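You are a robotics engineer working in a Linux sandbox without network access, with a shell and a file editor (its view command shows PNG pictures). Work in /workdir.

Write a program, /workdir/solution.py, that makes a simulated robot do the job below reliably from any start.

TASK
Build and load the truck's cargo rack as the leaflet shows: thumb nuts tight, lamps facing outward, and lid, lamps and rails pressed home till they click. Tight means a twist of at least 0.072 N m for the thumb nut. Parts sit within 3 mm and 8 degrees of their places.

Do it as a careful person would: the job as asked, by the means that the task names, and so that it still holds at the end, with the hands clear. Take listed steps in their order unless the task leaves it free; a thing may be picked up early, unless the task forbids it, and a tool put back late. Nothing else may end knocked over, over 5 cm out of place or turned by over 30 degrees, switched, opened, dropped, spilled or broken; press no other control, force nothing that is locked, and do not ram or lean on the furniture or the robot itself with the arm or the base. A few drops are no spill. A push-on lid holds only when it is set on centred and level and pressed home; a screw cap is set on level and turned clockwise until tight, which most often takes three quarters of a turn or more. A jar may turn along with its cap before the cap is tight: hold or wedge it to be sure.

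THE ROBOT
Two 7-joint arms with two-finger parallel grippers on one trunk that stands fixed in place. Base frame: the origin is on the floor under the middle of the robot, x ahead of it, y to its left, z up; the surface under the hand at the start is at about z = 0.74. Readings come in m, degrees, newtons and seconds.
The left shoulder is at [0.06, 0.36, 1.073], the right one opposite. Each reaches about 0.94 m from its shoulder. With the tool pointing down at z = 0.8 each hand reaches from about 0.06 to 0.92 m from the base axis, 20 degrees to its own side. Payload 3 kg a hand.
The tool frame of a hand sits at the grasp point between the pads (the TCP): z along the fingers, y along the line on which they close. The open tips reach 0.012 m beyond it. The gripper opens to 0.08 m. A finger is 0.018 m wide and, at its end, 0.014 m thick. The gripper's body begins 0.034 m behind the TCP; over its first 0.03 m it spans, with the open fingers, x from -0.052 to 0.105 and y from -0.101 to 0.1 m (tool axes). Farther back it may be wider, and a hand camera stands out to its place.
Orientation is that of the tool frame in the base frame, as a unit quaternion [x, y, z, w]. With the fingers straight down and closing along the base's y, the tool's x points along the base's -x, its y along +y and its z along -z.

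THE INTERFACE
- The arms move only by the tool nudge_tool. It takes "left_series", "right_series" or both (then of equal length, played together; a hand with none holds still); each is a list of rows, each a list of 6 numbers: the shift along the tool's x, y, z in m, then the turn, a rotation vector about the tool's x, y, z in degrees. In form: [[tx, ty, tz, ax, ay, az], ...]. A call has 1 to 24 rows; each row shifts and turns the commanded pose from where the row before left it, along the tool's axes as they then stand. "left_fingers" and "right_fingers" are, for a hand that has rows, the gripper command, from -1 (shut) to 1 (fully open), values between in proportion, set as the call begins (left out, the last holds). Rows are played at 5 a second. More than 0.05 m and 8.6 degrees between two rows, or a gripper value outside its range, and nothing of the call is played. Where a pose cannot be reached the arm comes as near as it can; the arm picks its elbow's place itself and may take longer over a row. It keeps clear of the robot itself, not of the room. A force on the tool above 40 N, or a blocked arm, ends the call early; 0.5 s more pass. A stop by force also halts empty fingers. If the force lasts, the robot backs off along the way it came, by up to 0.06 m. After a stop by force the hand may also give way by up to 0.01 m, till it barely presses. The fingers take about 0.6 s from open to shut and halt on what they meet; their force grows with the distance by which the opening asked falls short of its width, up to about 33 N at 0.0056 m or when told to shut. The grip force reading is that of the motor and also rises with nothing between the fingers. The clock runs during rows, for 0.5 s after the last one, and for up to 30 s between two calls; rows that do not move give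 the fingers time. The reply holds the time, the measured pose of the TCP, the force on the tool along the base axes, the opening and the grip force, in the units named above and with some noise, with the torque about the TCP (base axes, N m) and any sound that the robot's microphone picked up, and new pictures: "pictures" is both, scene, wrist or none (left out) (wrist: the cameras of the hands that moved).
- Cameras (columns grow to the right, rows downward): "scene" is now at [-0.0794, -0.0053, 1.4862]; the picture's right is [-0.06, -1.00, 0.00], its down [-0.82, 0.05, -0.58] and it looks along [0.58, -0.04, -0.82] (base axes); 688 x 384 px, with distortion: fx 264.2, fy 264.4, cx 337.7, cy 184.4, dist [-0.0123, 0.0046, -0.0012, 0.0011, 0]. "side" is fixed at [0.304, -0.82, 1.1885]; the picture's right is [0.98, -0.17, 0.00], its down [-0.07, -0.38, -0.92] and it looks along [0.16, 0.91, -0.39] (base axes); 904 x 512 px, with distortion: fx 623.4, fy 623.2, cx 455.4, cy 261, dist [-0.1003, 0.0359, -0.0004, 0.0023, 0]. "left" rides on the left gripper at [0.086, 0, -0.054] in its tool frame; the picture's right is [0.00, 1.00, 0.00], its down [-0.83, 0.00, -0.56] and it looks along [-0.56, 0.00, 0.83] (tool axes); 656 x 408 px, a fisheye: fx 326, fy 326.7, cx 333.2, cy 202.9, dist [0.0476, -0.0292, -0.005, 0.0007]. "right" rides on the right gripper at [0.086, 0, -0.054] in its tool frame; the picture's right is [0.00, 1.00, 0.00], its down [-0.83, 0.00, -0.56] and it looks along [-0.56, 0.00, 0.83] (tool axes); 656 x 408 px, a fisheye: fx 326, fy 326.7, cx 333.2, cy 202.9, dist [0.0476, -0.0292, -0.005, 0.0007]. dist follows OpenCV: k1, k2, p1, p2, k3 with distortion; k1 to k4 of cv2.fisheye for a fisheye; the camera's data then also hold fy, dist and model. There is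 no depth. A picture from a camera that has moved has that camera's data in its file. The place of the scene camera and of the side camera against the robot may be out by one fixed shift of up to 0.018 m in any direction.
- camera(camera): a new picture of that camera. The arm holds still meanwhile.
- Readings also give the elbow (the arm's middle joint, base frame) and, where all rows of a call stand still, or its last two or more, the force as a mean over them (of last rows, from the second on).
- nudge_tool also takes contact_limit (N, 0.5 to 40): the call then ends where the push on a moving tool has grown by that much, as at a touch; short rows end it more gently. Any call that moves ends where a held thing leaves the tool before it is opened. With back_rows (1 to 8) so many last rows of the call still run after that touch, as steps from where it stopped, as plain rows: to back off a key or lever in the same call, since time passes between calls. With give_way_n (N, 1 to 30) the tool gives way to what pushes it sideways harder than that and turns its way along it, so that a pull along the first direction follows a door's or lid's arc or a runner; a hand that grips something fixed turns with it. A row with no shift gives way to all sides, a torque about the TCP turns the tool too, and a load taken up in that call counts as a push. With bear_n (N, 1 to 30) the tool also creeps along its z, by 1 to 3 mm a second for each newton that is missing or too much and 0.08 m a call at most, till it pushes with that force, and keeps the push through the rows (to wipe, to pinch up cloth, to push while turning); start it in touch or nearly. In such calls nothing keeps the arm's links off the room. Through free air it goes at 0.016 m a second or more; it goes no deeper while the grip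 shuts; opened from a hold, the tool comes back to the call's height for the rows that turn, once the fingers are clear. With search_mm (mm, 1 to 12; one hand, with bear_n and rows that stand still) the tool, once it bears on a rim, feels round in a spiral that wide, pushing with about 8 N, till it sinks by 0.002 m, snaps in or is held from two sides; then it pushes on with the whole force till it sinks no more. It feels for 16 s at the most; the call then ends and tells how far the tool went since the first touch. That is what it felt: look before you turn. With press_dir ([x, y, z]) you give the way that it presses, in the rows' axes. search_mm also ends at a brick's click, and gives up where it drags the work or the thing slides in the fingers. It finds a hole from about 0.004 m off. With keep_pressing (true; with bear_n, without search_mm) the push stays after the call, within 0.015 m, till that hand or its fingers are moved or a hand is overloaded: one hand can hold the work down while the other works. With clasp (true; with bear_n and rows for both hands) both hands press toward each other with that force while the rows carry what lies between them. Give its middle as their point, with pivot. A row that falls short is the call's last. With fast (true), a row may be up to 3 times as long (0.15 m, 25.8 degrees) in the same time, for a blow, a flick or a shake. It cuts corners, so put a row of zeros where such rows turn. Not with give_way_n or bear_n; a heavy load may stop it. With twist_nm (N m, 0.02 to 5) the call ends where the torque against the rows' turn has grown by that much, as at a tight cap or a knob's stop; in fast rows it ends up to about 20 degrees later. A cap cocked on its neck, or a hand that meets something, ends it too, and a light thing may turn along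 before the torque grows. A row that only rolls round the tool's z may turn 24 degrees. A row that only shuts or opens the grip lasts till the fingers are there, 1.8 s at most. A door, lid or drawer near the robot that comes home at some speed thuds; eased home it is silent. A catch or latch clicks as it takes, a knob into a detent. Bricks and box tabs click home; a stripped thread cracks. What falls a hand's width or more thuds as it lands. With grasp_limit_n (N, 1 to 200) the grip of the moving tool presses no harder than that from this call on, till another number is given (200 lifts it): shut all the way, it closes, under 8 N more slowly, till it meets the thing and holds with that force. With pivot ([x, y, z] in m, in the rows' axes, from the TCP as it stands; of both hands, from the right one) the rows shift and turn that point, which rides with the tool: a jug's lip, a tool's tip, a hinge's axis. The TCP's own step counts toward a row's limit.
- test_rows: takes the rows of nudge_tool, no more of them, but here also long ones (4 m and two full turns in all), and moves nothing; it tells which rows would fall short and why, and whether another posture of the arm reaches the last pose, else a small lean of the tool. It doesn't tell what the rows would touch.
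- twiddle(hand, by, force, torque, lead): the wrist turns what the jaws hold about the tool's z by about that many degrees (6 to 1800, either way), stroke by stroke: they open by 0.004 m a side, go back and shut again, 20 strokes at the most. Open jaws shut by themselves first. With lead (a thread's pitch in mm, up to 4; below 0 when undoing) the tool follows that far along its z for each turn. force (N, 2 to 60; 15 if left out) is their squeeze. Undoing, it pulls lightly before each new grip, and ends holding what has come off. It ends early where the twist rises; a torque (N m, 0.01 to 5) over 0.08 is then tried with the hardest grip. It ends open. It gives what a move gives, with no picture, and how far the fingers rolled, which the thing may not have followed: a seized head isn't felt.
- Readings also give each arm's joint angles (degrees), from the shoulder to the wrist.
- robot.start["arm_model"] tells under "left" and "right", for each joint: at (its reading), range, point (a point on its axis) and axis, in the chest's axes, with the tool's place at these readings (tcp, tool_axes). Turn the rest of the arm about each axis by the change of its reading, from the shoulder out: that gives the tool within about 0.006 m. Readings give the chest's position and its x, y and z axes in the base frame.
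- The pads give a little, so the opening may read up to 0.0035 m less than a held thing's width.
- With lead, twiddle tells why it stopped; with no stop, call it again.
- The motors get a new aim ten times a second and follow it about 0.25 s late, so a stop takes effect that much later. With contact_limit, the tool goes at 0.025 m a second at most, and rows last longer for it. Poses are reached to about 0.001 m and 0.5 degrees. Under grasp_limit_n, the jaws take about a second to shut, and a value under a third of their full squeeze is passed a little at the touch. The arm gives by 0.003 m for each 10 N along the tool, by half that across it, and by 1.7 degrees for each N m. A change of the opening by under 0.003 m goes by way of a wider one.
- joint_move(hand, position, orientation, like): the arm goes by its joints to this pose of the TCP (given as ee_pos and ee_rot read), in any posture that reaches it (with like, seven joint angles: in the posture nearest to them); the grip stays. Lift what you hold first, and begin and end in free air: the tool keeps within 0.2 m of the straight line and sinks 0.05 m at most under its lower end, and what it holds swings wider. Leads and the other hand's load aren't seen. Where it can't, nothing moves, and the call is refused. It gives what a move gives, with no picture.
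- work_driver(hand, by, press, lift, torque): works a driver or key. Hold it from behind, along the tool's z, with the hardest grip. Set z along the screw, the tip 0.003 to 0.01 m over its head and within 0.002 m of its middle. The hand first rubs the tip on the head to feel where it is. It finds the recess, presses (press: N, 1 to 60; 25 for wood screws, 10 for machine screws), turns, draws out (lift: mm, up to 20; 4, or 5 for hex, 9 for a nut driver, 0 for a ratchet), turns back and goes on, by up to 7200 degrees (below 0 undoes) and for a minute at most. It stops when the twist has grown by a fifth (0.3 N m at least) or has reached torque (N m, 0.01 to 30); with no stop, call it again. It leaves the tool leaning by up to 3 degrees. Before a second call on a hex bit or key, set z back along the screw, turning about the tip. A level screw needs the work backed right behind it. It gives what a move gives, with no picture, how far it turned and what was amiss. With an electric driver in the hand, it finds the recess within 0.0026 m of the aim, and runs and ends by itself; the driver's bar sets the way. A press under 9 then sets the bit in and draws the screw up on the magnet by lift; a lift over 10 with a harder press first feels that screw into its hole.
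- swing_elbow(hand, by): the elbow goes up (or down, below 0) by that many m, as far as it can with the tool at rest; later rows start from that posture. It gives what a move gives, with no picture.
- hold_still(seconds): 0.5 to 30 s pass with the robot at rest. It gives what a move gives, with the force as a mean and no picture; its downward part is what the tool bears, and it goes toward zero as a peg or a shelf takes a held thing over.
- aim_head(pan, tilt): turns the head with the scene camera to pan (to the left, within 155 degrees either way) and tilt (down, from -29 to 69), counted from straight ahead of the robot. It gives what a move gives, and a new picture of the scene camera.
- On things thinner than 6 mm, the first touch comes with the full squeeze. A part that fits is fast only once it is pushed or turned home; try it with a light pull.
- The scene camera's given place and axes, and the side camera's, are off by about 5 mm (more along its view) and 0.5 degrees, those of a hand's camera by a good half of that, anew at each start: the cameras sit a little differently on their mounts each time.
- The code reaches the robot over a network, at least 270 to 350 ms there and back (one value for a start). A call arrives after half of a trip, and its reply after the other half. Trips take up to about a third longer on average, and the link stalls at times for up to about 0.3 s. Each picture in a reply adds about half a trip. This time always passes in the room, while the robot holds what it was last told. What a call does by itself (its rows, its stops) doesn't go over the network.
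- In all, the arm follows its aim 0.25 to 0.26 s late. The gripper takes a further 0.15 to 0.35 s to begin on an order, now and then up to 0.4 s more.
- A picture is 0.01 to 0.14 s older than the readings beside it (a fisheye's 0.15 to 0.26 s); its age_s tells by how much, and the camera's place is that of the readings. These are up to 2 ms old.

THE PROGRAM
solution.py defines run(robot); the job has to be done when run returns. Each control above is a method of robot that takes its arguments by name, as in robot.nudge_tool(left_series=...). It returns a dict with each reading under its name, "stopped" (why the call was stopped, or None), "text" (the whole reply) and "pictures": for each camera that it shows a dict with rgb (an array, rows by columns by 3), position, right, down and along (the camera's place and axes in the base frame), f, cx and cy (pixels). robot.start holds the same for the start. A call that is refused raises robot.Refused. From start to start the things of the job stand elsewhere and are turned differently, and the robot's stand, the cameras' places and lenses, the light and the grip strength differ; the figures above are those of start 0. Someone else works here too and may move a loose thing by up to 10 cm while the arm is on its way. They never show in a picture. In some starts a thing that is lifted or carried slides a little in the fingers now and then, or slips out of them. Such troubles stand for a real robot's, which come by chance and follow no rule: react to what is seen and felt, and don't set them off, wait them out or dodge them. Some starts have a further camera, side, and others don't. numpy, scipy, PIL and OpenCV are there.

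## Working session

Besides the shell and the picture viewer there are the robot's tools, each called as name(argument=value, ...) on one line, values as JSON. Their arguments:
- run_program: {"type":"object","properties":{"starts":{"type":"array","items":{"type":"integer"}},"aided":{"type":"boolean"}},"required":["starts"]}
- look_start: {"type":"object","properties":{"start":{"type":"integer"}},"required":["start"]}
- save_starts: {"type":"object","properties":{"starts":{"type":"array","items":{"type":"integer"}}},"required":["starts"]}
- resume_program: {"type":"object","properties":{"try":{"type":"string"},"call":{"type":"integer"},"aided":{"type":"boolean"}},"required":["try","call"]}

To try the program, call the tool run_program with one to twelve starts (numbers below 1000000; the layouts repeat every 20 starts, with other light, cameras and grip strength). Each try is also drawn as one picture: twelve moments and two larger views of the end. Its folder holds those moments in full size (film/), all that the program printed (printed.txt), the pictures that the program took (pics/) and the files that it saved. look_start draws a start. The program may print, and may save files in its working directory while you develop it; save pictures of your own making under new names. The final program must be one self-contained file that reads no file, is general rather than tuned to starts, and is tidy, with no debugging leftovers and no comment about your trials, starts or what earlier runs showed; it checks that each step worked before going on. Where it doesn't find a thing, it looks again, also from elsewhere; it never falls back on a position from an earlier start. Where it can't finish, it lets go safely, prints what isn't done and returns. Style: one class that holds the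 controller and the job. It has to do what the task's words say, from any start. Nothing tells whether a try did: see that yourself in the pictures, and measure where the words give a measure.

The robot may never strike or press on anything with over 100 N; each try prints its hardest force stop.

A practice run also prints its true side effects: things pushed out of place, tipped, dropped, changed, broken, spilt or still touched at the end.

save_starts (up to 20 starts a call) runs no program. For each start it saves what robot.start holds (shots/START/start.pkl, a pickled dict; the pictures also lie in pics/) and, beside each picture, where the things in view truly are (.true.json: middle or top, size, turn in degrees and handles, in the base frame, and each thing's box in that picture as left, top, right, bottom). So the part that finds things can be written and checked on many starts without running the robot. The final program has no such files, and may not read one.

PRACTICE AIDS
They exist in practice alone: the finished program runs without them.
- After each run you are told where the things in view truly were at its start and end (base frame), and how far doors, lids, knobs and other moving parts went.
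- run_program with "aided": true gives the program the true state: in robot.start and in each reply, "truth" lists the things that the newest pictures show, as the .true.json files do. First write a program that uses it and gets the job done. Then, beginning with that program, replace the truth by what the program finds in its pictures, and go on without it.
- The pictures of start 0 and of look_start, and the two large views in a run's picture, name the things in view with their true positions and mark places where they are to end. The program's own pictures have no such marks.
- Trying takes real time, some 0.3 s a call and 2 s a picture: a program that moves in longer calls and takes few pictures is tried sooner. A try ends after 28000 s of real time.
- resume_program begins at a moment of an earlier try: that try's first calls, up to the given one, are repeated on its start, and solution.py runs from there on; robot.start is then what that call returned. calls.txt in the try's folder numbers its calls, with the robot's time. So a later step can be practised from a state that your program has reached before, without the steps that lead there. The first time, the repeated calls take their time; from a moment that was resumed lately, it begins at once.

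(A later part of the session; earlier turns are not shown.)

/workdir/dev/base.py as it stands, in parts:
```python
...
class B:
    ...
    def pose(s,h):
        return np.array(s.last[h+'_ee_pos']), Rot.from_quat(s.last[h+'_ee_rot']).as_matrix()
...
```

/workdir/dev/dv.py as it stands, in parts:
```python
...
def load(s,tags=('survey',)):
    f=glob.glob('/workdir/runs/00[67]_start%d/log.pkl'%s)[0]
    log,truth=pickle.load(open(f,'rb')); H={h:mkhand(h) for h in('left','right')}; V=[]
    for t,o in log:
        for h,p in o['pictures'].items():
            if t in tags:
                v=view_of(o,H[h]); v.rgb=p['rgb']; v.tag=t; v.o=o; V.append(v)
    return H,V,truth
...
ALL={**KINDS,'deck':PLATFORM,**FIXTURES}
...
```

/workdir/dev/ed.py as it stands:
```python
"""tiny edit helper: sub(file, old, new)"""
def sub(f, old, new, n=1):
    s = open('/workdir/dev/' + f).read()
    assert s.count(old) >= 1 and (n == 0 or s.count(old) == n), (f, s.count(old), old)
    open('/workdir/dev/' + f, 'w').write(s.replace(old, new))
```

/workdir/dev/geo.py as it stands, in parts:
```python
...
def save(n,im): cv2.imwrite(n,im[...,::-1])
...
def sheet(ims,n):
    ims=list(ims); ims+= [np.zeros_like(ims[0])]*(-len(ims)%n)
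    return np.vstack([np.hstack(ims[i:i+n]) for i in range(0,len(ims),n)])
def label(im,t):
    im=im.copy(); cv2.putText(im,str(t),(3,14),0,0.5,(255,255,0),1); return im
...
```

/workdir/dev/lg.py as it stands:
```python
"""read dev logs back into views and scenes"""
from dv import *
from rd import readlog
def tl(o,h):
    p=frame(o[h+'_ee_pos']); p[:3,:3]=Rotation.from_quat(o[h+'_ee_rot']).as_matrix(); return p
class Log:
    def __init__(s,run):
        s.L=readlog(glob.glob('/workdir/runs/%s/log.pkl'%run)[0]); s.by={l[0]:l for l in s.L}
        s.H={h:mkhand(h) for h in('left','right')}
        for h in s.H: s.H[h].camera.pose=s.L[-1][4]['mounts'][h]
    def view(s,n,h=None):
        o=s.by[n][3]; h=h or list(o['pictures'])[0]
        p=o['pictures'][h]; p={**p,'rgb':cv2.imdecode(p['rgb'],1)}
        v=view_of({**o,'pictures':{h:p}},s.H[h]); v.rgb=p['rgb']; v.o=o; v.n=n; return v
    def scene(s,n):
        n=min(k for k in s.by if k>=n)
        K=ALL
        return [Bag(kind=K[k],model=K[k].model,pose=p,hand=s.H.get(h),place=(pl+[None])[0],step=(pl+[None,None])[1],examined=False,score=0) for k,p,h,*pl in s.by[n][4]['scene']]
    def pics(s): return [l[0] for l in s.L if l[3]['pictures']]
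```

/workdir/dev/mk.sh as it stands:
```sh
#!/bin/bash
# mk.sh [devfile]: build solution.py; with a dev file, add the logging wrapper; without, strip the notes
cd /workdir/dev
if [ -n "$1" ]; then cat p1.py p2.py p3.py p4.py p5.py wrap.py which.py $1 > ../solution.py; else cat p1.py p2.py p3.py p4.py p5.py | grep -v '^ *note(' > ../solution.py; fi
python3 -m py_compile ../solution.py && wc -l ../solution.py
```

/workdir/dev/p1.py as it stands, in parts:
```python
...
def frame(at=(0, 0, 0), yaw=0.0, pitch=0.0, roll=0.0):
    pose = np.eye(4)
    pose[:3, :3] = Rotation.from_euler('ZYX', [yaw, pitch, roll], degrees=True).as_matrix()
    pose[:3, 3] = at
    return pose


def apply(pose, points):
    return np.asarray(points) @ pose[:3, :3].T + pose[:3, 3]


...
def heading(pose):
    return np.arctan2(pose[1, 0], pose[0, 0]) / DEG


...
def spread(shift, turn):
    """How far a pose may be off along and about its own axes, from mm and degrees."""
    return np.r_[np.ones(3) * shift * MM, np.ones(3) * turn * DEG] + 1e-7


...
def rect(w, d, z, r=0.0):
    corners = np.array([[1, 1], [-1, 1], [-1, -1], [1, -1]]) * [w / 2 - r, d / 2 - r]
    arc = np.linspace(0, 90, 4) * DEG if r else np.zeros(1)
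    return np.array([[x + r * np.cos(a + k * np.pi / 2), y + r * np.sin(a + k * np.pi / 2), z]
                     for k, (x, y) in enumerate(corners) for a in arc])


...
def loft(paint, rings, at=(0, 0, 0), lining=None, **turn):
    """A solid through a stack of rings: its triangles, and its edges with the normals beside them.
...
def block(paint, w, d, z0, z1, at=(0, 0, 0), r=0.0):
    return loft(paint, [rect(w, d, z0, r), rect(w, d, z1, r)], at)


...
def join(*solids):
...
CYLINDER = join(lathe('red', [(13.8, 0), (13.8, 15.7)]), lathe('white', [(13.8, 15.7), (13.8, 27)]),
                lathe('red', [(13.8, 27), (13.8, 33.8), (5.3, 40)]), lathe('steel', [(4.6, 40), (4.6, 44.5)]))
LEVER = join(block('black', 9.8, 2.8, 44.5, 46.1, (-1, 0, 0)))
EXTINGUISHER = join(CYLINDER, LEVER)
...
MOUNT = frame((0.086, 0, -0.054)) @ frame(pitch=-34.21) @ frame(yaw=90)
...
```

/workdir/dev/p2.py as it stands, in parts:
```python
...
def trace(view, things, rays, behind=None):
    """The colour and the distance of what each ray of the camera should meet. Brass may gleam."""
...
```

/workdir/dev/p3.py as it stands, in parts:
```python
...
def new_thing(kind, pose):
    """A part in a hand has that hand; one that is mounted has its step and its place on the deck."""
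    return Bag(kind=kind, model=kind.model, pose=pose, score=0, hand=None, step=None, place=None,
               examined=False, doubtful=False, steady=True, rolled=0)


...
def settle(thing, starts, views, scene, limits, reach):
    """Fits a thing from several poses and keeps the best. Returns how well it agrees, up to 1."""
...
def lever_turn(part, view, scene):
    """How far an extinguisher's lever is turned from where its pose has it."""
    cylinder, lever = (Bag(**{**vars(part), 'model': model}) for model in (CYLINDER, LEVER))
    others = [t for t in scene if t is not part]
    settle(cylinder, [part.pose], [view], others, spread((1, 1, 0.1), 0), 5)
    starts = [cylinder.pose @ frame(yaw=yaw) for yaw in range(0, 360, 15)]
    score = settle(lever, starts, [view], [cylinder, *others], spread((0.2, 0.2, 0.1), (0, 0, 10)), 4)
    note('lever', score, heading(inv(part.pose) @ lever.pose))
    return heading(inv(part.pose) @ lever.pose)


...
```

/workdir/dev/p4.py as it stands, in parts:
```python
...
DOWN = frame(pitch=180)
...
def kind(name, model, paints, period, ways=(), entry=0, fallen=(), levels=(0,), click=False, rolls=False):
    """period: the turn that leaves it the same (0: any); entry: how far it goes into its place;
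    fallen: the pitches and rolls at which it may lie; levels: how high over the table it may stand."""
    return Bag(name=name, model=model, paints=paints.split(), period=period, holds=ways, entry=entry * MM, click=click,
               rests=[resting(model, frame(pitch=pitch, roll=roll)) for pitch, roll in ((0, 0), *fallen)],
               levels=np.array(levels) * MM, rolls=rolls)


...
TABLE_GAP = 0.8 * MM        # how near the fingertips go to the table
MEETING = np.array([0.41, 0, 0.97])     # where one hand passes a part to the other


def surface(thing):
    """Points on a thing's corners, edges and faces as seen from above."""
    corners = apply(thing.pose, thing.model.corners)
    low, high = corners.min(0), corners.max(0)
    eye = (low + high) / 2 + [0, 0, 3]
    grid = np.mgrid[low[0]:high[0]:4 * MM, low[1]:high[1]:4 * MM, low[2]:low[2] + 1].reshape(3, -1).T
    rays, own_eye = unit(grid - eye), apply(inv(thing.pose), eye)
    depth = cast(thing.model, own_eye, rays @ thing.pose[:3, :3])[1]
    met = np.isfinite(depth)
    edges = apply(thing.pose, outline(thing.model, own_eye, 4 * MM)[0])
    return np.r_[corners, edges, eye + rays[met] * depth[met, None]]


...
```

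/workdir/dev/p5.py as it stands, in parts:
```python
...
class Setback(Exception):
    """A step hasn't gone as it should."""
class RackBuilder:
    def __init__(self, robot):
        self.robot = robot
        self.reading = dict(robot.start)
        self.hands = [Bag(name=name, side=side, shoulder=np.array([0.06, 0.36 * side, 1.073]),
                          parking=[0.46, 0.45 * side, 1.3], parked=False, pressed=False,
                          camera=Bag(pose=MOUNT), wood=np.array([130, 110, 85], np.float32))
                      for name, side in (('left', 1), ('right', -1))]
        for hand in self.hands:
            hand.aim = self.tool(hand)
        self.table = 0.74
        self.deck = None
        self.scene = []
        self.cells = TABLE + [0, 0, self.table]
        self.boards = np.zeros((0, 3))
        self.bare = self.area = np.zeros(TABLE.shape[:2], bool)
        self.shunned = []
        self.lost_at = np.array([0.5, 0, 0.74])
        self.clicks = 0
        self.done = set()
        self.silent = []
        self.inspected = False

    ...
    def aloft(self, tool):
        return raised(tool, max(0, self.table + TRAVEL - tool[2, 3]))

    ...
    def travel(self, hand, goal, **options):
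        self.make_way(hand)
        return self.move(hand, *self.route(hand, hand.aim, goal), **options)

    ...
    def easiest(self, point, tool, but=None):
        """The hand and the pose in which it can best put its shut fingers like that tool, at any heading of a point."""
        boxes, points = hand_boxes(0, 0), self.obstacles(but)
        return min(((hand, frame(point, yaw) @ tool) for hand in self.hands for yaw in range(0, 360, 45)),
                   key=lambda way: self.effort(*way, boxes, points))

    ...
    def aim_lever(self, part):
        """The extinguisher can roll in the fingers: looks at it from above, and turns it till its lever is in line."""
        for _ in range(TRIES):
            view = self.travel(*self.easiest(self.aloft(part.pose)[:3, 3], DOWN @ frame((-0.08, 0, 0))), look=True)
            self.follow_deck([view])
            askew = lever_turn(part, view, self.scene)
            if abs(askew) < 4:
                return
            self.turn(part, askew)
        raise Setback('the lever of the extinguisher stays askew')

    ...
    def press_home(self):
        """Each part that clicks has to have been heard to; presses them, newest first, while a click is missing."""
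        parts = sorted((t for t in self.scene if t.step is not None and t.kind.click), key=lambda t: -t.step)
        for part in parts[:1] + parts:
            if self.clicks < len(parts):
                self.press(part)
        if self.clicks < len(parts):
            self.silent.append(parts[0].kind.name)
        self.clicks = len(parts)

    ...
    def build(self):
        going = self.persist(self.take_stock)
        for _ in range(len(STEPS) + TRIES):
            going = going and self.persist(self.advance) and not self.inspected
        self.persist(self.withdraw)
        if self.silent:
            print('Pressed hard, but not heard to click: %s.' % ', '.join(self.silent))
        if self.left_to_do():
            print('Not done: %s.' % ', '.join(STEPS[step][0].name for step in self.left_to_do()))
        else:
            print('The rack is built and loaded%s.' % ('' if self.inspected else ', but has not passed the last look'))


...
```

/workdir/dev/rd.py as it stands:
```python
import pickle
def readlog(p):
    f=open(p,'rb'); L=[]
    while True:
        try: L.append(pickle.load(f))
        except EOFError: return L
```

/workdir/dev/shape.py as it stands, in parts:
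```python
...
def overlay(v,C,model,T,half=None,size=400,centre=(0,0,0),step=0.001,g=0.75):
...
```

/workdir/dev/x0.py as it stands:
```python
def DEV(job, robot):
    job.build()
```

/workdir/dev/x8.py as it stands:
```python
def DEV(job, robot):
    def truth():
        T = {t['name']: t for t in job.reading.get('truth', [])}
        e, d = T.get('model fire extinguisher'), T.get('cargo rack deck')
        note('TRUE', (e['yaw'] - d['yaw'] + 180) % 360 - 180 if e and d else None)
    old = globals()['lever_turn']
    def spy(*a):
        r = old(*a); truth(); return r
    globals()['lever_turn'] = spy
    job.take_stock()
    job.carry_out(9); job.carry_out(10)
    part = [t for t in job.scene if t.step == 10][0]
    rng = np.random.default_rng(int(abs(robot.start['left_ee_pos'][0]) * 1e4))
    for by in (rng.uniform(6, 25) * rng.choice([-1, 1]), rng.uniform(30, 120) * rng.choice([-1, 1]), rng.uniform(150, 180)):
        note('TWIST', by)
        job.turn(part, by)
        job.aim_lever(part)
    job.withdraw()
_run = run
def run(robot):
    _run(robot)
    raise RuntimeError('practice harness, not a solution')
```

```bash
cd /workdir/dev; export OMP_NUM_THREADS=1 OPENBLAS_NUM_THREADS=1; cat > lv1.py <<'E'
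"""collect top views of the extinguisher with the truth"""
from lg import *
import re
out=[]
for d in sorted(glob.glob('/workdir/runs/03[0]_*')):
    run=d.split('/')[-1]; L=Log(run); n=0
    for l in open(d+'/trace.txt'):
        if not l.strip().startswith('##'): n=int(l.split()[0])
        elif '## TRUE' in l:
            v=L.view(n); v.o=None; v.image=v.image.astype(np.float16)
            out.append((run,float(l.split()[-1]),v,[(t.kind.name,t.pose,bool(t.hand),t.place,t.step) for t in L.scene(n+1)]))
pickle.dump(out,open('/tmp/lever.pkl','wb')); print(len(out))
E
python3 lv1.py
cat > lv2.py <<'E'
from lg import *
D=pickle.load(open('/tmp/lever.pkl','rb'))
def cases():
    for run,tag,v,sc in D:
        v.image=v.image.astype(np.float32); scene=[]
        for k,p,h,pl,st in sc:
            t=new_thing(ALL[k],p); t.hand=v.hand if h else None; t.place=pl; t.step=st; scene.append(t)
        e=[t for t in scene if t.kind.name=='extinguisher'][0]
        yield run,tag,v,scene,e
def measure(part,v,scene,CYL=CYLINDER,LEV=LEVER,bl=spread((1,1,0.1),0),ll=spread((0.2,0.2,0.1),(0,0,10)),reach=4):
    body,lever=(Bag(**{**vars(part),'model':m}) for m in (CYL,LEV))
    others=[t for t in scene if t is not part]
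    settle(body,[part.pose],[v],others,bl,5)
    starts=[body.pose@frame(yaw=t) for t in range(0,360,15)]
    s=settle(lever,starts,[v],[body,*others],ll,reach)
    return s,heading(inv(part.pose)@lever.pose),lever,body,others
if __name__=='__main__':
  ims=[]
  for run,tag,v,scene,e in cases():
    s,a,lever,body,others=measure(e,v,scene)
    im=overlay(v,[lever,body],centre=apply(e.pose,[0,0,0.04]),half=0.011,size=150,step=0.0022); ims.append(label(im,'%s %.0f %.0f'%(run[-2:],tag,(a-tag+180)%360-180)))
  save('/tmp/a.png',sheet(ims,10))
E
time python3 lv2.py
```

```text
64
real	0m20.762s
user	0m20.531s
sys	0m0.228s
```

View /tmp/a.png

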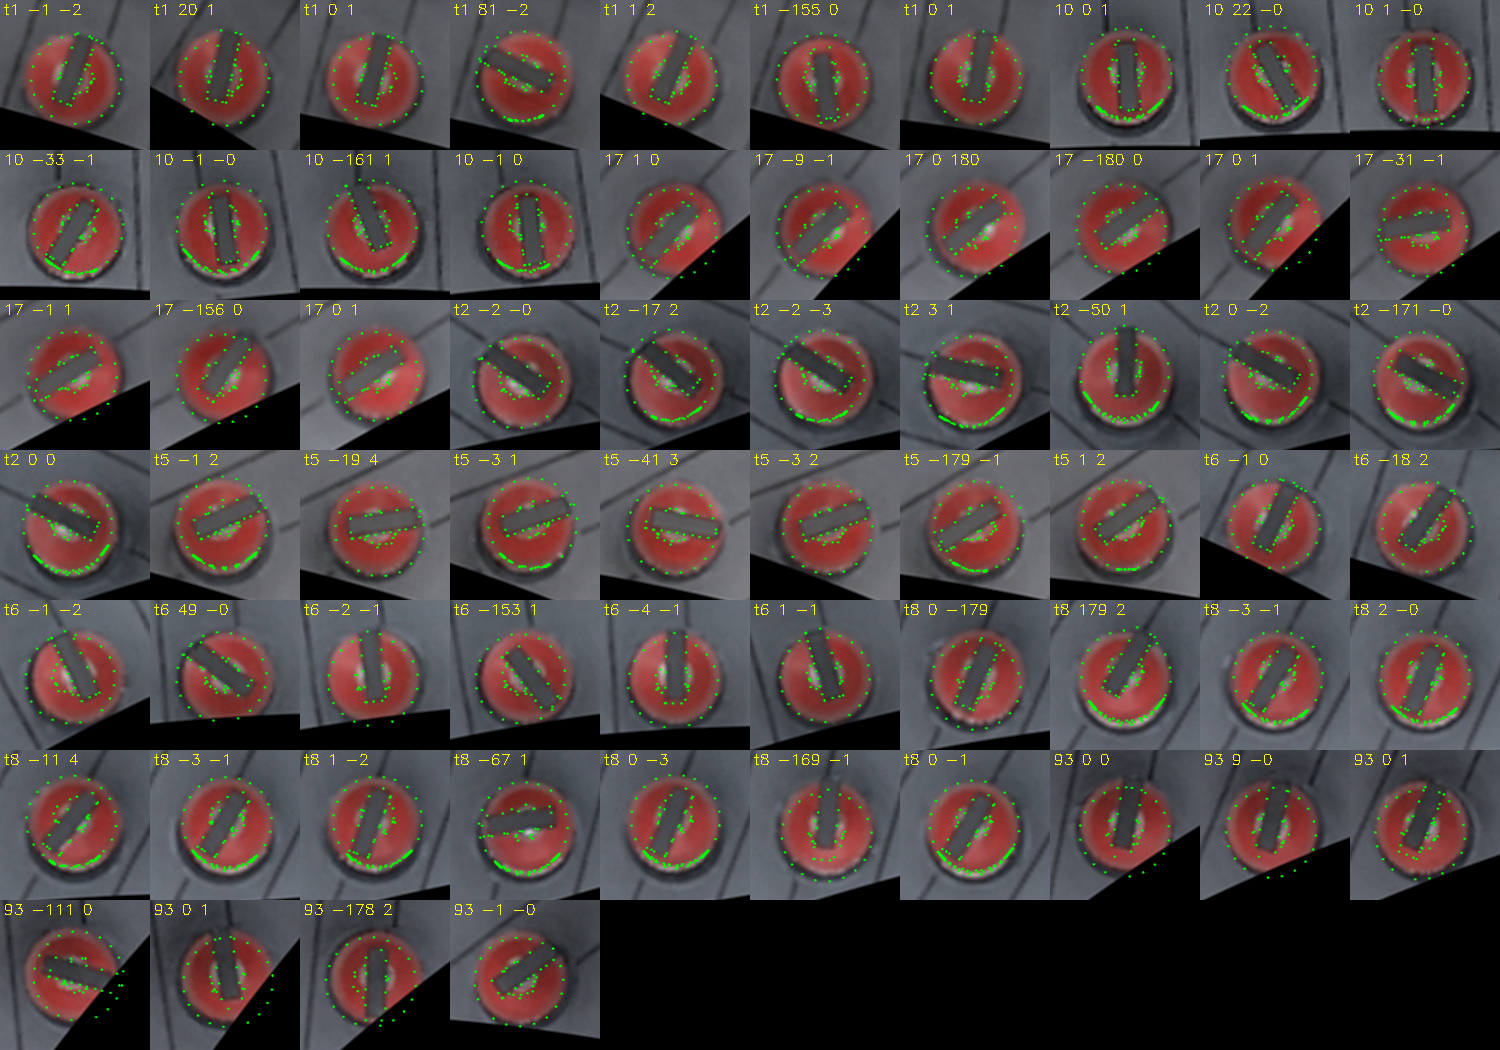

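```bash
cd /workdir/dev; export OMP_NUM_THREADS=1 OPENBLAS_NUM_THREADS=1; cat > lv3.py <<'E'
from lv2 import *
C=list(cases())
def test(name,**kw):
    E=[];S=[]
    for run,tag,v,scene,e in C:
        s,a,lever,body,_=measure(e,v,scene,**kw); E.append(a-tag); S.append(s)
    E=(np.array(E)+180)%360-180; flips=(abs(E)>90).sum(); E=(E+90)%180-90
    print(name,'flips',flips,'rms %.2f max %.1f score %.2f'%(E.std(),abs(E).max(),np.mean(S)),flush=True)
part=int(sys.argv[1])
T=[('free .5',dict(ll=spread((0.5,0.5,0.1),(0,0,10)))),
('free .5 grey',dict(ll=spread((0.5,0.5,0.1),(0,0,10)),LEV=join(block('grey',9.8,2.8,44.5,46.1,(-1,0,0))))),
('.2 grey',dict(LEV=join(block('grey',9.8,2.8,44.5,46.1,(-1,0,0))))),
('.2 rubber',dict(LEV=join(block('rubber',9.8,2.8,44.5,46.1,(-1,0,0))))),
('x.15 y.6',dict(ll=spread((0.15,0.6,0.1),(0,0,10)))),
('x.15 y.6 grey',dict(ll=spread((0.15,0.6,0.1),(0,0,10)),LEV=join(block('grey',9.8,2.8,44.5,46.1,(-1,0,0))))),
]
for n,kw in T[part::2]: test(n,**kw)
E
python3 lv3.py 0 & python3 lv3.py 1; wait
```

```text
free .5 grey flips 2 rms 3.98 max 13.0 score 0.34
free .5 flips 1 rms 1.23 max 3.1 score 0.42
.2 rubber flips 4 rms 0.68 max 2.0 score 0.43
.2 grey flips 3 rms 4.56 max 9.5 score 0.33
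x.15 y.6 grey flips 3 rms 4.02 max 8.9 score 0.32
x.15 y.6 flips 2 rms 1.48 max 3.3 score 0.39
```

```bash
cd /workdir/dev; python3 - <<'E'
from ed import sub
sub('p1.py','''LEVER = join(block('black', 9.8, 2.8, 44.5, 46.1, (-1, 0, 0)))''','''LEVER = join(loft('black', [rect(9.8, 2.8, z) for z in (44.5, 46, 46.1)], (-1, 0, 0), lining='rubber'))''')
sub('p5.py','''            view = self.travel(*self.easiest(self.aloft(part.pose)[:3, 3], DOWN @ frame((-0.08, 0, 0))), look=True)
''','''            view = self.travel(*self.easiest(part.pose[:3, 3], OVERHEAD), look=True)
''')
sub('p4.py','''def surface(thing):''','''def surface(thing):''')
sub('p4.py','''MEETING = np.array([0.41, 0, 0.97])     # where one hand passes a part to the other
''','''MEETING = np.array([0.41, 0, 0.97])     # where one hand passes a part to the other
OVERHEAD = DOWN @ frame((-0.071, 0, -0.085), pitch=10)      # a tool whose camera is straight over the origin
''')
E
export OMP_NUM_THREADS=1 OPENBLAS_NUM_THREADS=1; python3 - <<'E'
from dv import *
c=OVERHEAD@MOUNT; print(c[:3,3]); p=apply(inv(c),[0,0,0.04]); print(np.degrees(np.arctan2(p[1],p[2])), norm(p))
E
./mk.sh x8.py
```

```text
[-0.    0.    0.15]
-22.024623418629268 0.11319569126670108
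1967 ../solution.py
```

run_program(starts=[93,8,17,3,9,14], aided=true)

```text
start 93: the program crashed; ended at 231 s after 71 calls; force stops 0; side effects: none; picture: runs/031_start93/film.png
truly, at the start (base frame, m): cargo rack deck middle [0.563, -0.014, 0.762], turned 90.0 degrees; sand ladder middle [0.564, 0.178, 0.752], turned -83.0 degrees; sand ladder middle [0.626, 0.185, 0.752], turned -83.0 degrees; red jerry can middle [0.751, 0.237, 0.764], turned -136.0 degrees; green jerry can middle [0.457, 0.204, 0.764], turned 167.0 degrees; blue jerry can middle [0.731, 0.163, 0.764], turned -2.0 degrees; model cool box middle [0.564, -0.256, 0.755], turned 127.0 degrees; model gas bottle middle [0.7, -0.351, 0.763], turned -103.0 degrees; model fire extinguisher middle [0.443, -0.228, 0.763], turned 35.0 degrees; model tool chest middle [0.488, -0.301, 0.751], turned -113.0 degrees; thumb nut middle [0.432, 0.076, 0.748], turned -29.0 degrees; thumb nut middle [0.684, 0.133, 0.748], turned 92.0 degrees; cool box lid middle [0.416, -0.309, 0.747], turned -85.0 degrees; model spot lamp middle [0.57, -0.329, 0.757], turned -77.0 degrees; model spot lamp middle [0.65, -0.339, 0.757], turned 108.0 degrees; model spot lamp middle [0.439, -0.116, 0.757], turned -28.0 degrees
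truly, at the end (base frame, m): cargo rack deck middle [0.562, -0.016, 0.762], turned 90.0 degrees; sand ladder middle [0.564, 0.178, 0.752], turned -83.0 degrees; sand ladder middle [0.626, 0.185, 0.752], turned -83.0 degrees; red jerry can middle [0.751, 0.237, 0.764], turned -136.0 degrees; green jerry can middle [0.457, 0.204, 0.764], turned 167.0 degrees; blue jerry can middle [0.731, 0.163, 0.764], turned -2.0 degrees; model cool box middle [0.564, -0.256, 0.755], turned 127.0 degrees; model gas bottle middle [0.7, -0.351, 0.763], turned -103.0 degrees; model fire extinguisher middle [0.596, 0.057, 0.777], turned 89.0 degrees; model tool chest middle [0.534, 0.054, 0.765], turned -90.0 degrees; thumb nut middle [0.432, 0.076, 0.748], turned -29.0 degrees; thumb nut middle [0.684, 0.133, 0.748], turned 92.0 degrees; cool box lid middle [0.416, -0.309, 0.747], turned -85.0 degrees; model spot lamp middle [0.57, -0.329, 0.757], turned -77.0 degrees; model spot lamp middle [0.65, -0.339, 0.757], turned 108.0 degrees; model spot lamp middle [0.439, -0.116, 0.757], turned -28.0 degrees
Traceback (most recent call last):
  File "solution.py", line 1967, in run
    raise RuntimeError('practice harness, not a solution')
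RuntimeError: practice harness, not a solution

start 8: the program crashed; ended at 375 s after 116 calls; force stops 0; side effects: none; picture: runs/031_start8/film.png
truly, at the start (base frame, m): cargo rack deck middle [0.469, 0.127, 0.762], turned -78.0 degrees; sand ladder middle [0.355, 0.344, 0.752], turned -95.0 degrees; sand ladder middle [0.417, 0.338, 0.752], turned -95.0 degrees; red jerry can middle [0.5, 0.347, 0.764], turned -98.0 degrees; green jerry can middle [0.33, 0.131, 0.764], turned -128.0 degrees; blue jerry can middle [0.549, 0.412, 0.764], turned 167.0 degrees; model cool box middle [0.38, -0.125, 0.755], turned -105.0 degrees; model gas bottle middle [0.45, -0.141, 0.763], turned 39.0 degrees; model fire extinguisher middle [0.661, -0.159, 0.763], turned -35.0 degrees; model tool chest middle [0.506, -0.203, 0.751], turned -70.0 degrees; thumb nut middle [0.5, 0.302, 0.748], turned -90.0 degrees; thumb nut middle [0.641, 0.313, 0.748], turned -114.0 degrees; cool box lid middle [0.669, -0.052, 0.747], turned -86.0 degrees; model spot lamp middle [0.433, -0.038, 0.757], turned -98.0 degrees; model spot lamp middle [0.59, -0.177, 0.757], turned -73.0 degrees; model spot lamp middle [0.334, 0.047, 0.757], turned -105.0 degrees
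truly, at the end (base frame, m): cargo rack deck middle [0.47, 0.13, 0.762], turned -78.0 degrees; sand ladder middle [0.355, 0.344, 0.752], turned -95.0 degrees; sand ladder middle [0.417, 0.338, 0.752], turned -95.0 degrees; red jerry can middle [0.5, 0.347, 0.764], turned -98.0 degrees; green jerry can middle [0.33, 0.131, 0.764], turned -128.0 degrees; blue jerry can middle [0.549, 0.412, 0.764], turned 167.0 degrees; model cool box middle [0.38, -0.125, 0.755], turned -105.0 degrees; model gas bottle middle [0.45, -0.141, 0.763], turned 39.0 degrees; model fire extinguisher middle [0.452, 0.052, 0.777], turned 102.0 degrees; model tool chest middle [0.511, 0.067, 0.765], turned -78.0 degrees; thumb nut middle [0.5, 0.302, 0.748], turned -90.0 degrees; thumb nut middle [0.641, 0.313, 0.748], turned -114.0 degrees; cool box lid middle [0.669, -0.052, 0.747], turned -86.0 degrees; model spot lamp middle [0.433, -0.038, 0.757], turned -98.0 degrees; model spot lamp middle [0.59, -0.177, 0.757], turned -73.0 degrees; model spot lamp middle [0.334, 0.047, 0.757], turned -105.0 degrees
Traceback (most recent call last):
  File "solution.py", line 1939, in run
    DEV(job, robot)
    ~~~^^^^^^^^^^^^
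  File "solution.py", line 1962, in DEV
    job.aim_lever(part)
    ~~~~~~~~~~~~~^^^^^^
  File "solution.py", line 1809, in aim_lever
    raise Setback('the lever of the extinguisher stays askew')
<run_path>.Setback: the lever of the extinguisher stays askew

Traceback (most recent call last):
  File "solution.py", line 1967, in run
    raise RuntimeError('practice harness, not a solution')
RuntimeError: practice harness, not a solution

start 17: the program crashed; ended at 284 s after 92 calls; force stops 0; side effects: none; picture: runs/031_start17/film.png
truly, at the start (base frame, m): cargo rack deck middle [0.383, 0.049, 0.762], turned -175.0 degrees; sand ladder middle [0.452, 0.238, 0.752], turned -61.0 degrees; sand ladder middle [0.506, 0.269, 0.752], turned -61.0 degrees; red jerry can middle [0.617, 0.306, 0.764], turned 132.0 degrees; green jerry can middle [0.719, 0.185, 0.764], turned -86.0 degrees; blue jerry can middle [0.58, 0.137, 0.764], turned -81.0 degrees; model cool box middle [0.354, -0.248, 0.755], turned -101.0 degrees; model gas bottle middle [0.375, -0.112, 0.763], turned -171.0 degrees; model fire extinguisher middle [0.315, -0.109, 0.763], turned -30.0 degrees; model tool chest middle [0.347, -0.162, 0.751], turned -62.0 degrees; thumb nut middle [0.496, -0.072, 0.748], turned -12.0 degrees; thumb nut middle [0.305, 0.317, 0.748], turned 160.0 degrees; cool box lid middle [0.476, -0.287, 0.747], turned 122.0 degrees; model spot lamp middle [0.428, -0.221, 0.757], turned -101.0 degrees; model spot lamp middle [0.52, -0.163, 0.763], turned -60.0 degrees; model spot lamp middle [0.274, -0.223, 0.757], turned 53.0 degrees
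truly, at the end (base frame, m): cargo rack deck middle [0.384, 0.049, 0.762], turned -175.0 degrees; sand ladder middle [0.452, 0.238, 0.752], turned -61.0 degrees; sand ladder middle [0.506, 0.269, 0.752], turned -61.0 degrees; red jerry can middle [0.617, 0.306, 0.764], turned 132.0 degrees; green jerry can middle [0.719, 0.185, 0.764], turned -86.0 degrees; blue jerry can middle [0.58, 0.137, 0.764], turned -81.0 degrees; model cool box middle [0.354, -0.248, 0.755], turned -101.0 degrees; model gas bottle middle [0.375, -0.112, 0.763], turned -171.0 degrees; model fire extinguisher middle [0.31, 0.075, 0.777], turned -174.0 degrees; model tool chest middle [0.317, 0.015, 0.765], turned 5.0 degrees; thumb nut middle [0.496, -0.072, 0.748], turned -12.0 degrees; thumb nut middle [0.305, 0.317, 0.748], turned 160.0 degrees; cool box lid middle [0.476, -0.287, 0.747], turned 122.0 degrees; model spot lamp middle [0.428, -0.221, 0.757], turned -101.0 degrees; model spot lamp middle [0.52, -0.163, 0.763], turned -60.0 degrees; model spot lamp middle [0.274, -0.223, 0.757], turned 53.0 degrees
Traceback (most recent call last):
  File "solution.py", line 1967, in run
    raise RuntimeError('practice harness, not a solution')
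RuntimeError: practice harness, not a solution

start 3: the program crashed; ended at 242 s after 76 calls; force stops 0; side effects: none; picture: runs/031_start3/film.png
truly, at the start (base frame, m): cargo rack deck middle [0.451, 0.093, 0.762], turned -90.0 degrees; sand ladder middle [0.371, 0.387, 0.752], turned -95.0 degrees; sand ladder middle [0.433, 0.382, 0.752], turned -95.0 degrees; red jerry can middle [0.595, 0.252, 0.764], turned -177.0 degrees; green jerry can middle [0.562, 0.373, 0.764], turned 6.0 degrees; blue jerry can middle [0.485, 0.32, 0.764], turned -73.0 degrees; model cool box middle [0.335, 0.168, 0.755], turned -98.0 degrees; model gas bottle middle [0.324, -0.201, 0.763], turned 108.0 degrees; model fire extinguisher middle [0.323, 0.252, 0.763], turned 164.0 degrees; model tool chest middle [0.464, -0.188, 0.751], turned 2.0 degrees; thumb nut middle [0.536, 0.265, 0.748], turned 111.0 degrees; thumb nut middle [0.272, 0.223, 0.748], turned 23.0 degrees; cool box lid middle [0.307, 0.062, 0.747], turned 9.0 degrees; model spot lamp middle [0.329, -0.064, 0.757], turned -67.0 degrees; model spot lamp middle [0.575, -0.176, 0.757], turned 2.0 degrees; model spot lamp middle [0.399, -0.148, 0.757], turned -93.0 degrees
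truly, at the end (base frame, m): cargo rack deck middle [0.45, 0.092, 0.762], turned -91.0 degrees; sand ladder middle [0.371, 0.387, 0.752], turned -95.0 degrees; sand ladder middle [0.433, 0.382, 0.752], turned -95.0 degrees; red jerry can middle [0.595, 0.252, 0.764], turned -177.0 degrees; green jerry can middle [0.562, 0.373, 0.764], turned 6.0 degrees; blue jerry can middle [0.485, 0.32, 0.764], turned -73.0 degrees; model cool box middle [0.335, 0.168, 0.755], turned -98.0 degrees; model gas bottle middle [0.324, -0.201, 0.763], turned 108.0 degrees; model fire extinguisher middle [0.416, 0.021, 0.777], turned -91.0 degrees; model tool chest middle [0.477, 0.022, 0.765], turned -91.0 degrees; thumb nut middle [0.536, 0.265, 0.748], turned 111.0 degrees; thumb nut middle [0.272, 0.223, 0.748], turned 23.0 degrees; cool box lid middle [0.307, 0.062, 0.747], turned 9.0 degrees; model spot lamp middle [0.329, -0.064, 0.757], turned -67.0 degrees; model spot lamp middle [0.575, -0.176, 0.757], turned 2.0 degrees; model spot lamp middle [0.399, -0.148, 0.757], turned -93.0 degrees
Traceback (most recent call last):
  File "solution.py", line 1967, in run
    raise RuntimeError('practice harness, not a solution')
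RuntimeError: practice harness, not a solution

start 9: the program crashed; ended at 240 s after 76 calls; force stops 0; side effects: none; picture: runs/031_start9/film.png
truly, at the start (base frame, m): cargo rack deck middle [0.49, -0.089, 0.762], turned -90.0 degrees; sand ladder middle [0.411, 0.107, 0.752], turned -90.0 degrees; sand ladder middle [0.473, 0.107, 0.752], turned -90.0 degrees; red jerry can middle [0.415, -0.247, 0.764], turned -66.0 degrees; green jerry can middle [0.598, 0.084, 0.764], turned 10.0 degrees; blue jerry can middle [0.66, 0.113, 0.764], turned 12.0 degrees; model cool box middle [0.472, -0.364, 0.755], turned -12.0 degrees; model gas bottle middle [0.332, -0.183, 0.763], turned 100.0 degrees; model fire extinguisher middle [0.346, -0.23, 0.763], turned -54.0 degrees; model tool chest middle [0.554, -0.372, 0.751], turned 34.0 degrees; thumb nut middle [0.568, 0.225, 0.748], turned -140.0 degrees; thumb nut middle [0.521, 0.106, 0.748], turned -8.0 degrees; cool box lid middle [0.663, -0.282, 0.747], turned 79.0 degrees; model spot lamp middle [0.367, 0.049, 0.757], turned 85.0 degrees; model spot lamp middle [0.321, -0.008, 0.757], turned 6.0 degrees; model spot lamp middle [0.333, -0.333, 0.757], turned -38.0 degrees
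truly, at the end (base frame, m): cargo rack deck middle [0.49, -0.092, 0.762], turned -89.0 degrees; sand ladder middle [0.411, 0.107, 0.752], turned -90.0 degrees; sand ladder middle [0.473, 0.107, 0.752], turned -90.0 degrees; red jerry can middle [0.415, -0.247, 0.764], turned -66.0 degrees; green jerry can middle [0.598, 0.084, 0.764], turned 10.0 degrees; blue jerry can middle [0.66, 0.113, 0.764], turned 12.0 degrees; model cool box middle [0.472, -0.364, 0.755], turned -12.0 degrees; model gas bottle middle [0.332, -0.183, 0.763], turned 100.0 degrees; model fire extinguisher middle [0.458, -0.163, 0.777], turned -88.0 degrees; model tool chest middle [0.519, -0.161, 0.765], turned -89.0 degrees; thumb nut middle [0.568, 0.225, 0.748], turned -140.0 degrees; thumb nut middle [0.521, 0.106, 0.748], turned -8.0 degrees; cool box lid middle [0.663, -0.282, 0.747], turned 79.0 degrees; model spot lamp middle [0.367, 0.049, 0.757], turned 85.0 degrees; model spot lamp middle [0.321, -0.008, 0.757], turned 6.0 degrees; model spot lamp middle [0.333, -0.333, 0.757], turned -38.0 degrees
Traceback (most recent call last):
  File "solution.py", line 1967, in run
    raise RuntimeError('practice harness, not a solution')
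RuntimeError: practice harness, not a solution

start 14: the program crashed; ended at 263 s after 84 calls; force stops 0; side effects: none; picture: runs/031_start14/film.png
truly, at the start (base frame, m): cargo rack deck middle [0.447, -0.026, 0.762], turned -89.0 degrees; sand ladder middle [0.307, 0.211, 0.752], turned -97.0 degrees; sand ladder middle [0.369, 0.204, 0.752], turned -97.0 degrees; red jerry can middle [0.588, 0.223, 0.764], turned -145.0 degrees; green jerry can middle [0.621, 0.145, 0.764], turned -77.0 degrees; blue jerry can middle [0.464, 0.227, 0.764], turned -17.0 degrees; model cool box middle [0.309, 0.075, 0.755], turned 135.0 degrees; model gas bottle middle [0.598, -0.355, 0.763], turned -116.0 degrees; model fire extinguisher middle [0.479, -0.352, 0.763], turned -64.0 degrees; model tool chest middle [0.324, -0.099, 0.751], turned 88.0 degrees; thumb nut middle [0.625, 0.082, 0.748], turned -92.0 degrees; thumb nut middle [0.254, 0.252, 0.748], turned -63.0 degrees; cool box lid middle [0.346, -0.266, 0.747], turned 72.0 degrees; model spot lamp middle [0.292, -0.163, 0.757], turned 133.0 degrees; model spot lamp middle [0.306, -0.364, 0.757], turned -18.0 degrees; model spot lamp middle [0.281, -0.254, 0.757], turned -125.0 degrees
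truly, at the end (base frame, m): cargo rack deck middle [0.447, -0.026, 0.762], turned -89.0 degrees; sand ladder middle [0.307, 0.211, 0.752], turned -97.0 degrees; sand ladder middle [0.369, 0.204, 0.752], turned -97.0 degrees; red jerry can middle [0.588, 0.223, 0.764], turned -145.0 degrees; green jerry can middle [0.621, 0.145, 0.764], turned -77.0 degrees; blue jerry can middle [0.464, 0.227, 0.764], turned -17.0 degrees; model cool box middle [0.309, 0.075, 0.755], turned 135.0 degrees; model gas bottle middle [0.598, -0.355, 0.763], turned -116.0 degrees; model fire extinguisher middle [0.416, -0.099, 0.777], turned 92.0 degrees; model tool chest middle [0.477, -0.095, 0.765], turned -88.0 degrees; thumb nut middle [0.625, 0.082, 0.748], turned -92.0 degrees; thumb nut middle [0.254, 0.252, 0.748], turned -63.0 degrees; cool box lid middle [0.346, -0.266, 0.747], turned 72.0 degrees; model spot lamp middle [0.292, -0.163, 0.757], turned 133.0 degrees; model spot lamp middle [0.306, -0.364, 0.757], turned -18.0 degrees; model spot lamp middle [0.281, -0.254, 0.757], turned -125.0 degrees
Traceback (most recent call last):
  File "solution.py", line 1967, in run
    raise RuntimeError('practice harness, not a solution')
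RuntimeError: practice harness, not a solution
```

```bash
cd /workdir; for f in runs/031_*/trace.txt; do echo "$(echo $f | cut -d/ -f2): $(grep -E '## (lever|TRUE|TWIST|SETBACK)' $f | sed 's/ *## //; s/lever/L/; s/TRUE/T/; s/TWIST/ |TW/' | tr '\n' ' ')"; done; cd dev; export OMP_NUM_THREADS=1 OPENBLAS_NUM_THREADS=1; cp /tmp/lever.pkl /tmp/lever30.pkl; sed -i "s/03\[0\]/03[1]/" lv1.py; python3 lv1.py; python3 lv2.py
```

```text
031_start14: L 0.4742 -4.02 T -3 L 0.4738 0.1501 T 1  |TW -14.86 L 0.4786 14.95 T 16 L 0.4333 0.4888 T 1  |TW -71.41 L 0.3686 70.38 T 72 L 0.4523 2.137 T 2  |TW 152.7 L 0.3294 28.05 T -151 L 0.3721 0.07808 T -179 
031_start17: L 0.3598 -21.55 T -22 L 0.3834 -0.4382 T 0  |TW 10.81 L 0.3355 -11.26 T -11 L 0.3888 0.007812 T 1  |TW 30.87 L 0.3379 -30.72 T -31 L 0.3724 0.08716 T 0  |TW 155.6 L 0.2207 -156.2 T -156 L 0.4072 1.198 T 1 
031_start3: L 0.3374 -0.714 T -2  |TW 11.6 L 0.3634 -13.05 T -14 L 0.3308 -0.3991 T -1  |TW -113.9 L 0.2389 113.1 T 113 L 0.3635 1.069 T 0  |TW 153.2 L 0.3623 -153.2 T -152 L 0.3389 0.05635 T 0 
031_start8: L 0.3359 -0.6676 T -1  |TW 13.61 L 0.364 165.2 T -15 L 0.2919 -179.7 T -180 L 0.38 0.5358 T 0  |TW 69.96 L 0.3691 -70.12 T -70 L 0.3122 0.6795 T 0  |TW 170.5 L 0.3936 -169.5 T -170 L 0.3436 179.7 T -1 L 0.3086 -179.1 T -180 L 0.3417 -179.7 T 0 L 0.2506 179.7 T -180 L 0.3569 -179.9 T 0 
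031_start9: L 0.4087 -0.7973 T 0  |TW -12.04 L 0.3956 12.45 T 12 L 0.3902 -0.8652 T 0  |TW 47.23 L 0.348 -46.59 T -48 L 0.3956 -3.002 T -3  |TW 170.5 L 0.4069 -174.4 T -174 L 0.2257 2.01 T 1 
031_start93: L 0.2915 0.5822 T 1  |TW -11.57 L 0.3293 12.17 T 12 L 0.4388 -0.5981 T 0  |TW 111.4 L 0.4448 68.06 T -112 L 0.3877 -1.742 T 178  |TW 179 L 0.3824 -0.5627 T -1 
48
```

View /tmp/a.png

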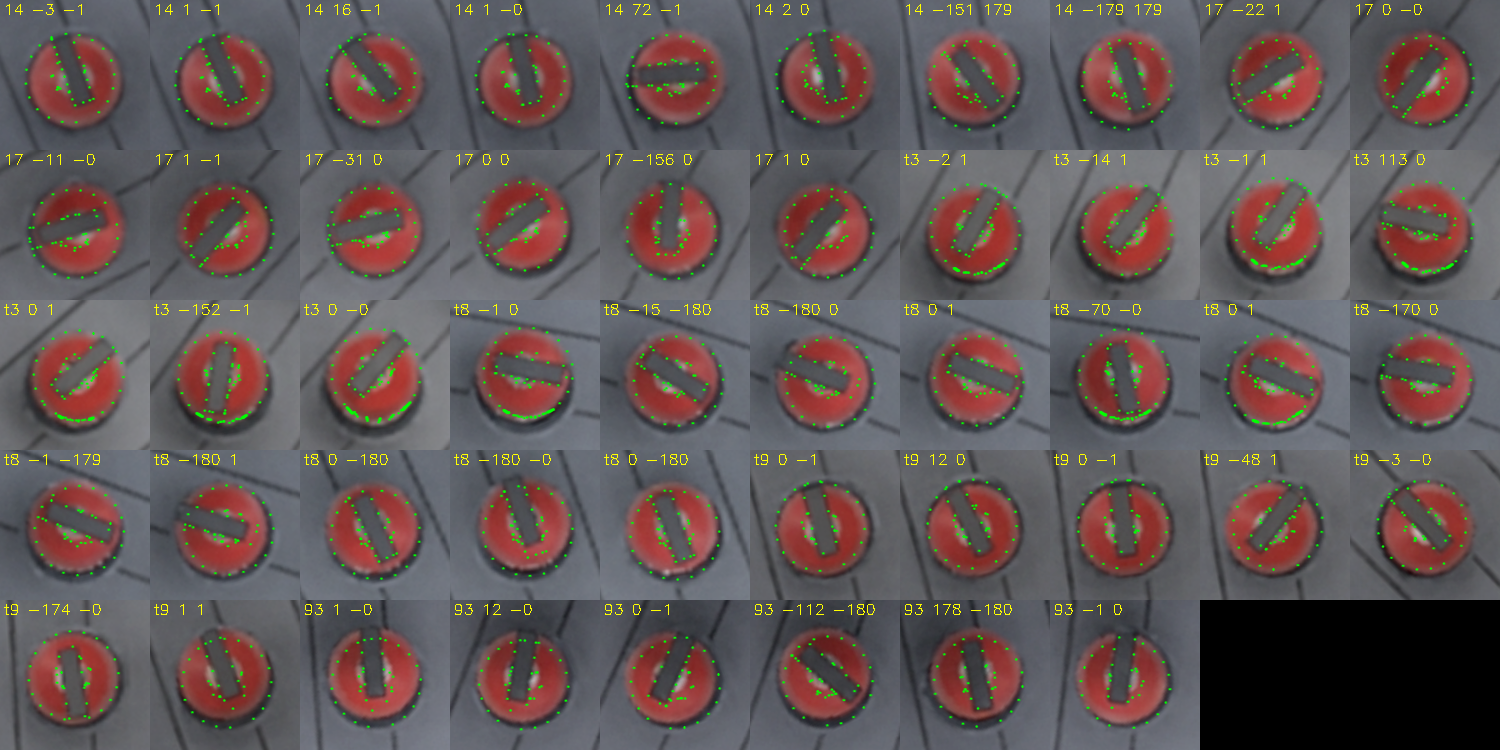

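```bash
cd /workdir/dev; export OMP_NUM_THREADS=1 OPENBLAS_NUM_THREADS=1; python3 - <<'E'
from ed import sub
sub('p3.py','''    """How far an extinguisher's lever is turned from where its pose has it."""''','''    """How far an extinguisher's lever is turned from where its pose has it. From above, its two ends look alike."""''')
sub('p3.py','''for yaw in range(0, 360, 15)]
    score = settle(lever, starts, [view], [cylinder, *others], spread((0.2, 0.2, 0.1), (0, 0, 10)), 4)''','''for yaw in range(-90, 91, 15)]
    score = settle(lever, starts, [view], [cylinder, *others], spread((0.3, 0.3, 0.1), (0, 0, 10)), 4)''')
sub('p5.py','''        self.silent = []
''','''        self.flaws = []
''')
sub('p5.py','''            self.silent.append(parts[0].kind.name)
''','''            self.flaws.append('the %s has been pressed hard, but was not heard to click' % parts[0].kind.name)
''')
sub('p5.py','''        raise Setback('the lever of the extinguisher stays askew')
''','''        self.flaws.append('the lever of the extinguisher may still be askew')
''')
sub('p5.py','''        if self.silent:
            print('Pressed hard, but not heard to click: %s.' % ', '.join(self.silent))
''','''        if self.flaws:
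            print('In doubt: %s.' % '; '.join(self.flaws))
''')
E
cat > lv3.py <<'E'
from lg import *
import lv2
for f in ('/tmp/lever30.pkl','/tmp/lever.pkl'):
    lv2.D=pickle.load(open(f,'rb')); E=[]
    for run,tag,v,scene,e in lv2.cases():
        for pre in (0,22):
            if abs(tag)>60: e.pose=e.pose@frame(yaw=tag); tag=0
            e.pose=e.pose@frame(yaw=pre); tag-=pre
            E.append(lever_turn(e,v,scene)-tag)
    E=np.array(E); print(len(E),'rms %.2f'%E.std(),np.sort(abs(E))[-6:])
E
python3 lv3.py
```

```text
128 rms 0.63 [1.44 1.49 1.49 1.59 1.8  1.95]
96 rms 0.66 [1.23 1.26 1.33 1.34 1.43 1.47]
```

```bash
cd /workdir/dev
./mk.sh && python3 lint.py; mkdir -p old/r22; cp p[1-5].py ../solution.py old/r22/; ./mk.sh x0.py
```

```text
1883 ../solution.py
unused method __init__
attrs never read []
unused local lever_turn {'score'}
undefined []
1947 ../solution.py
```

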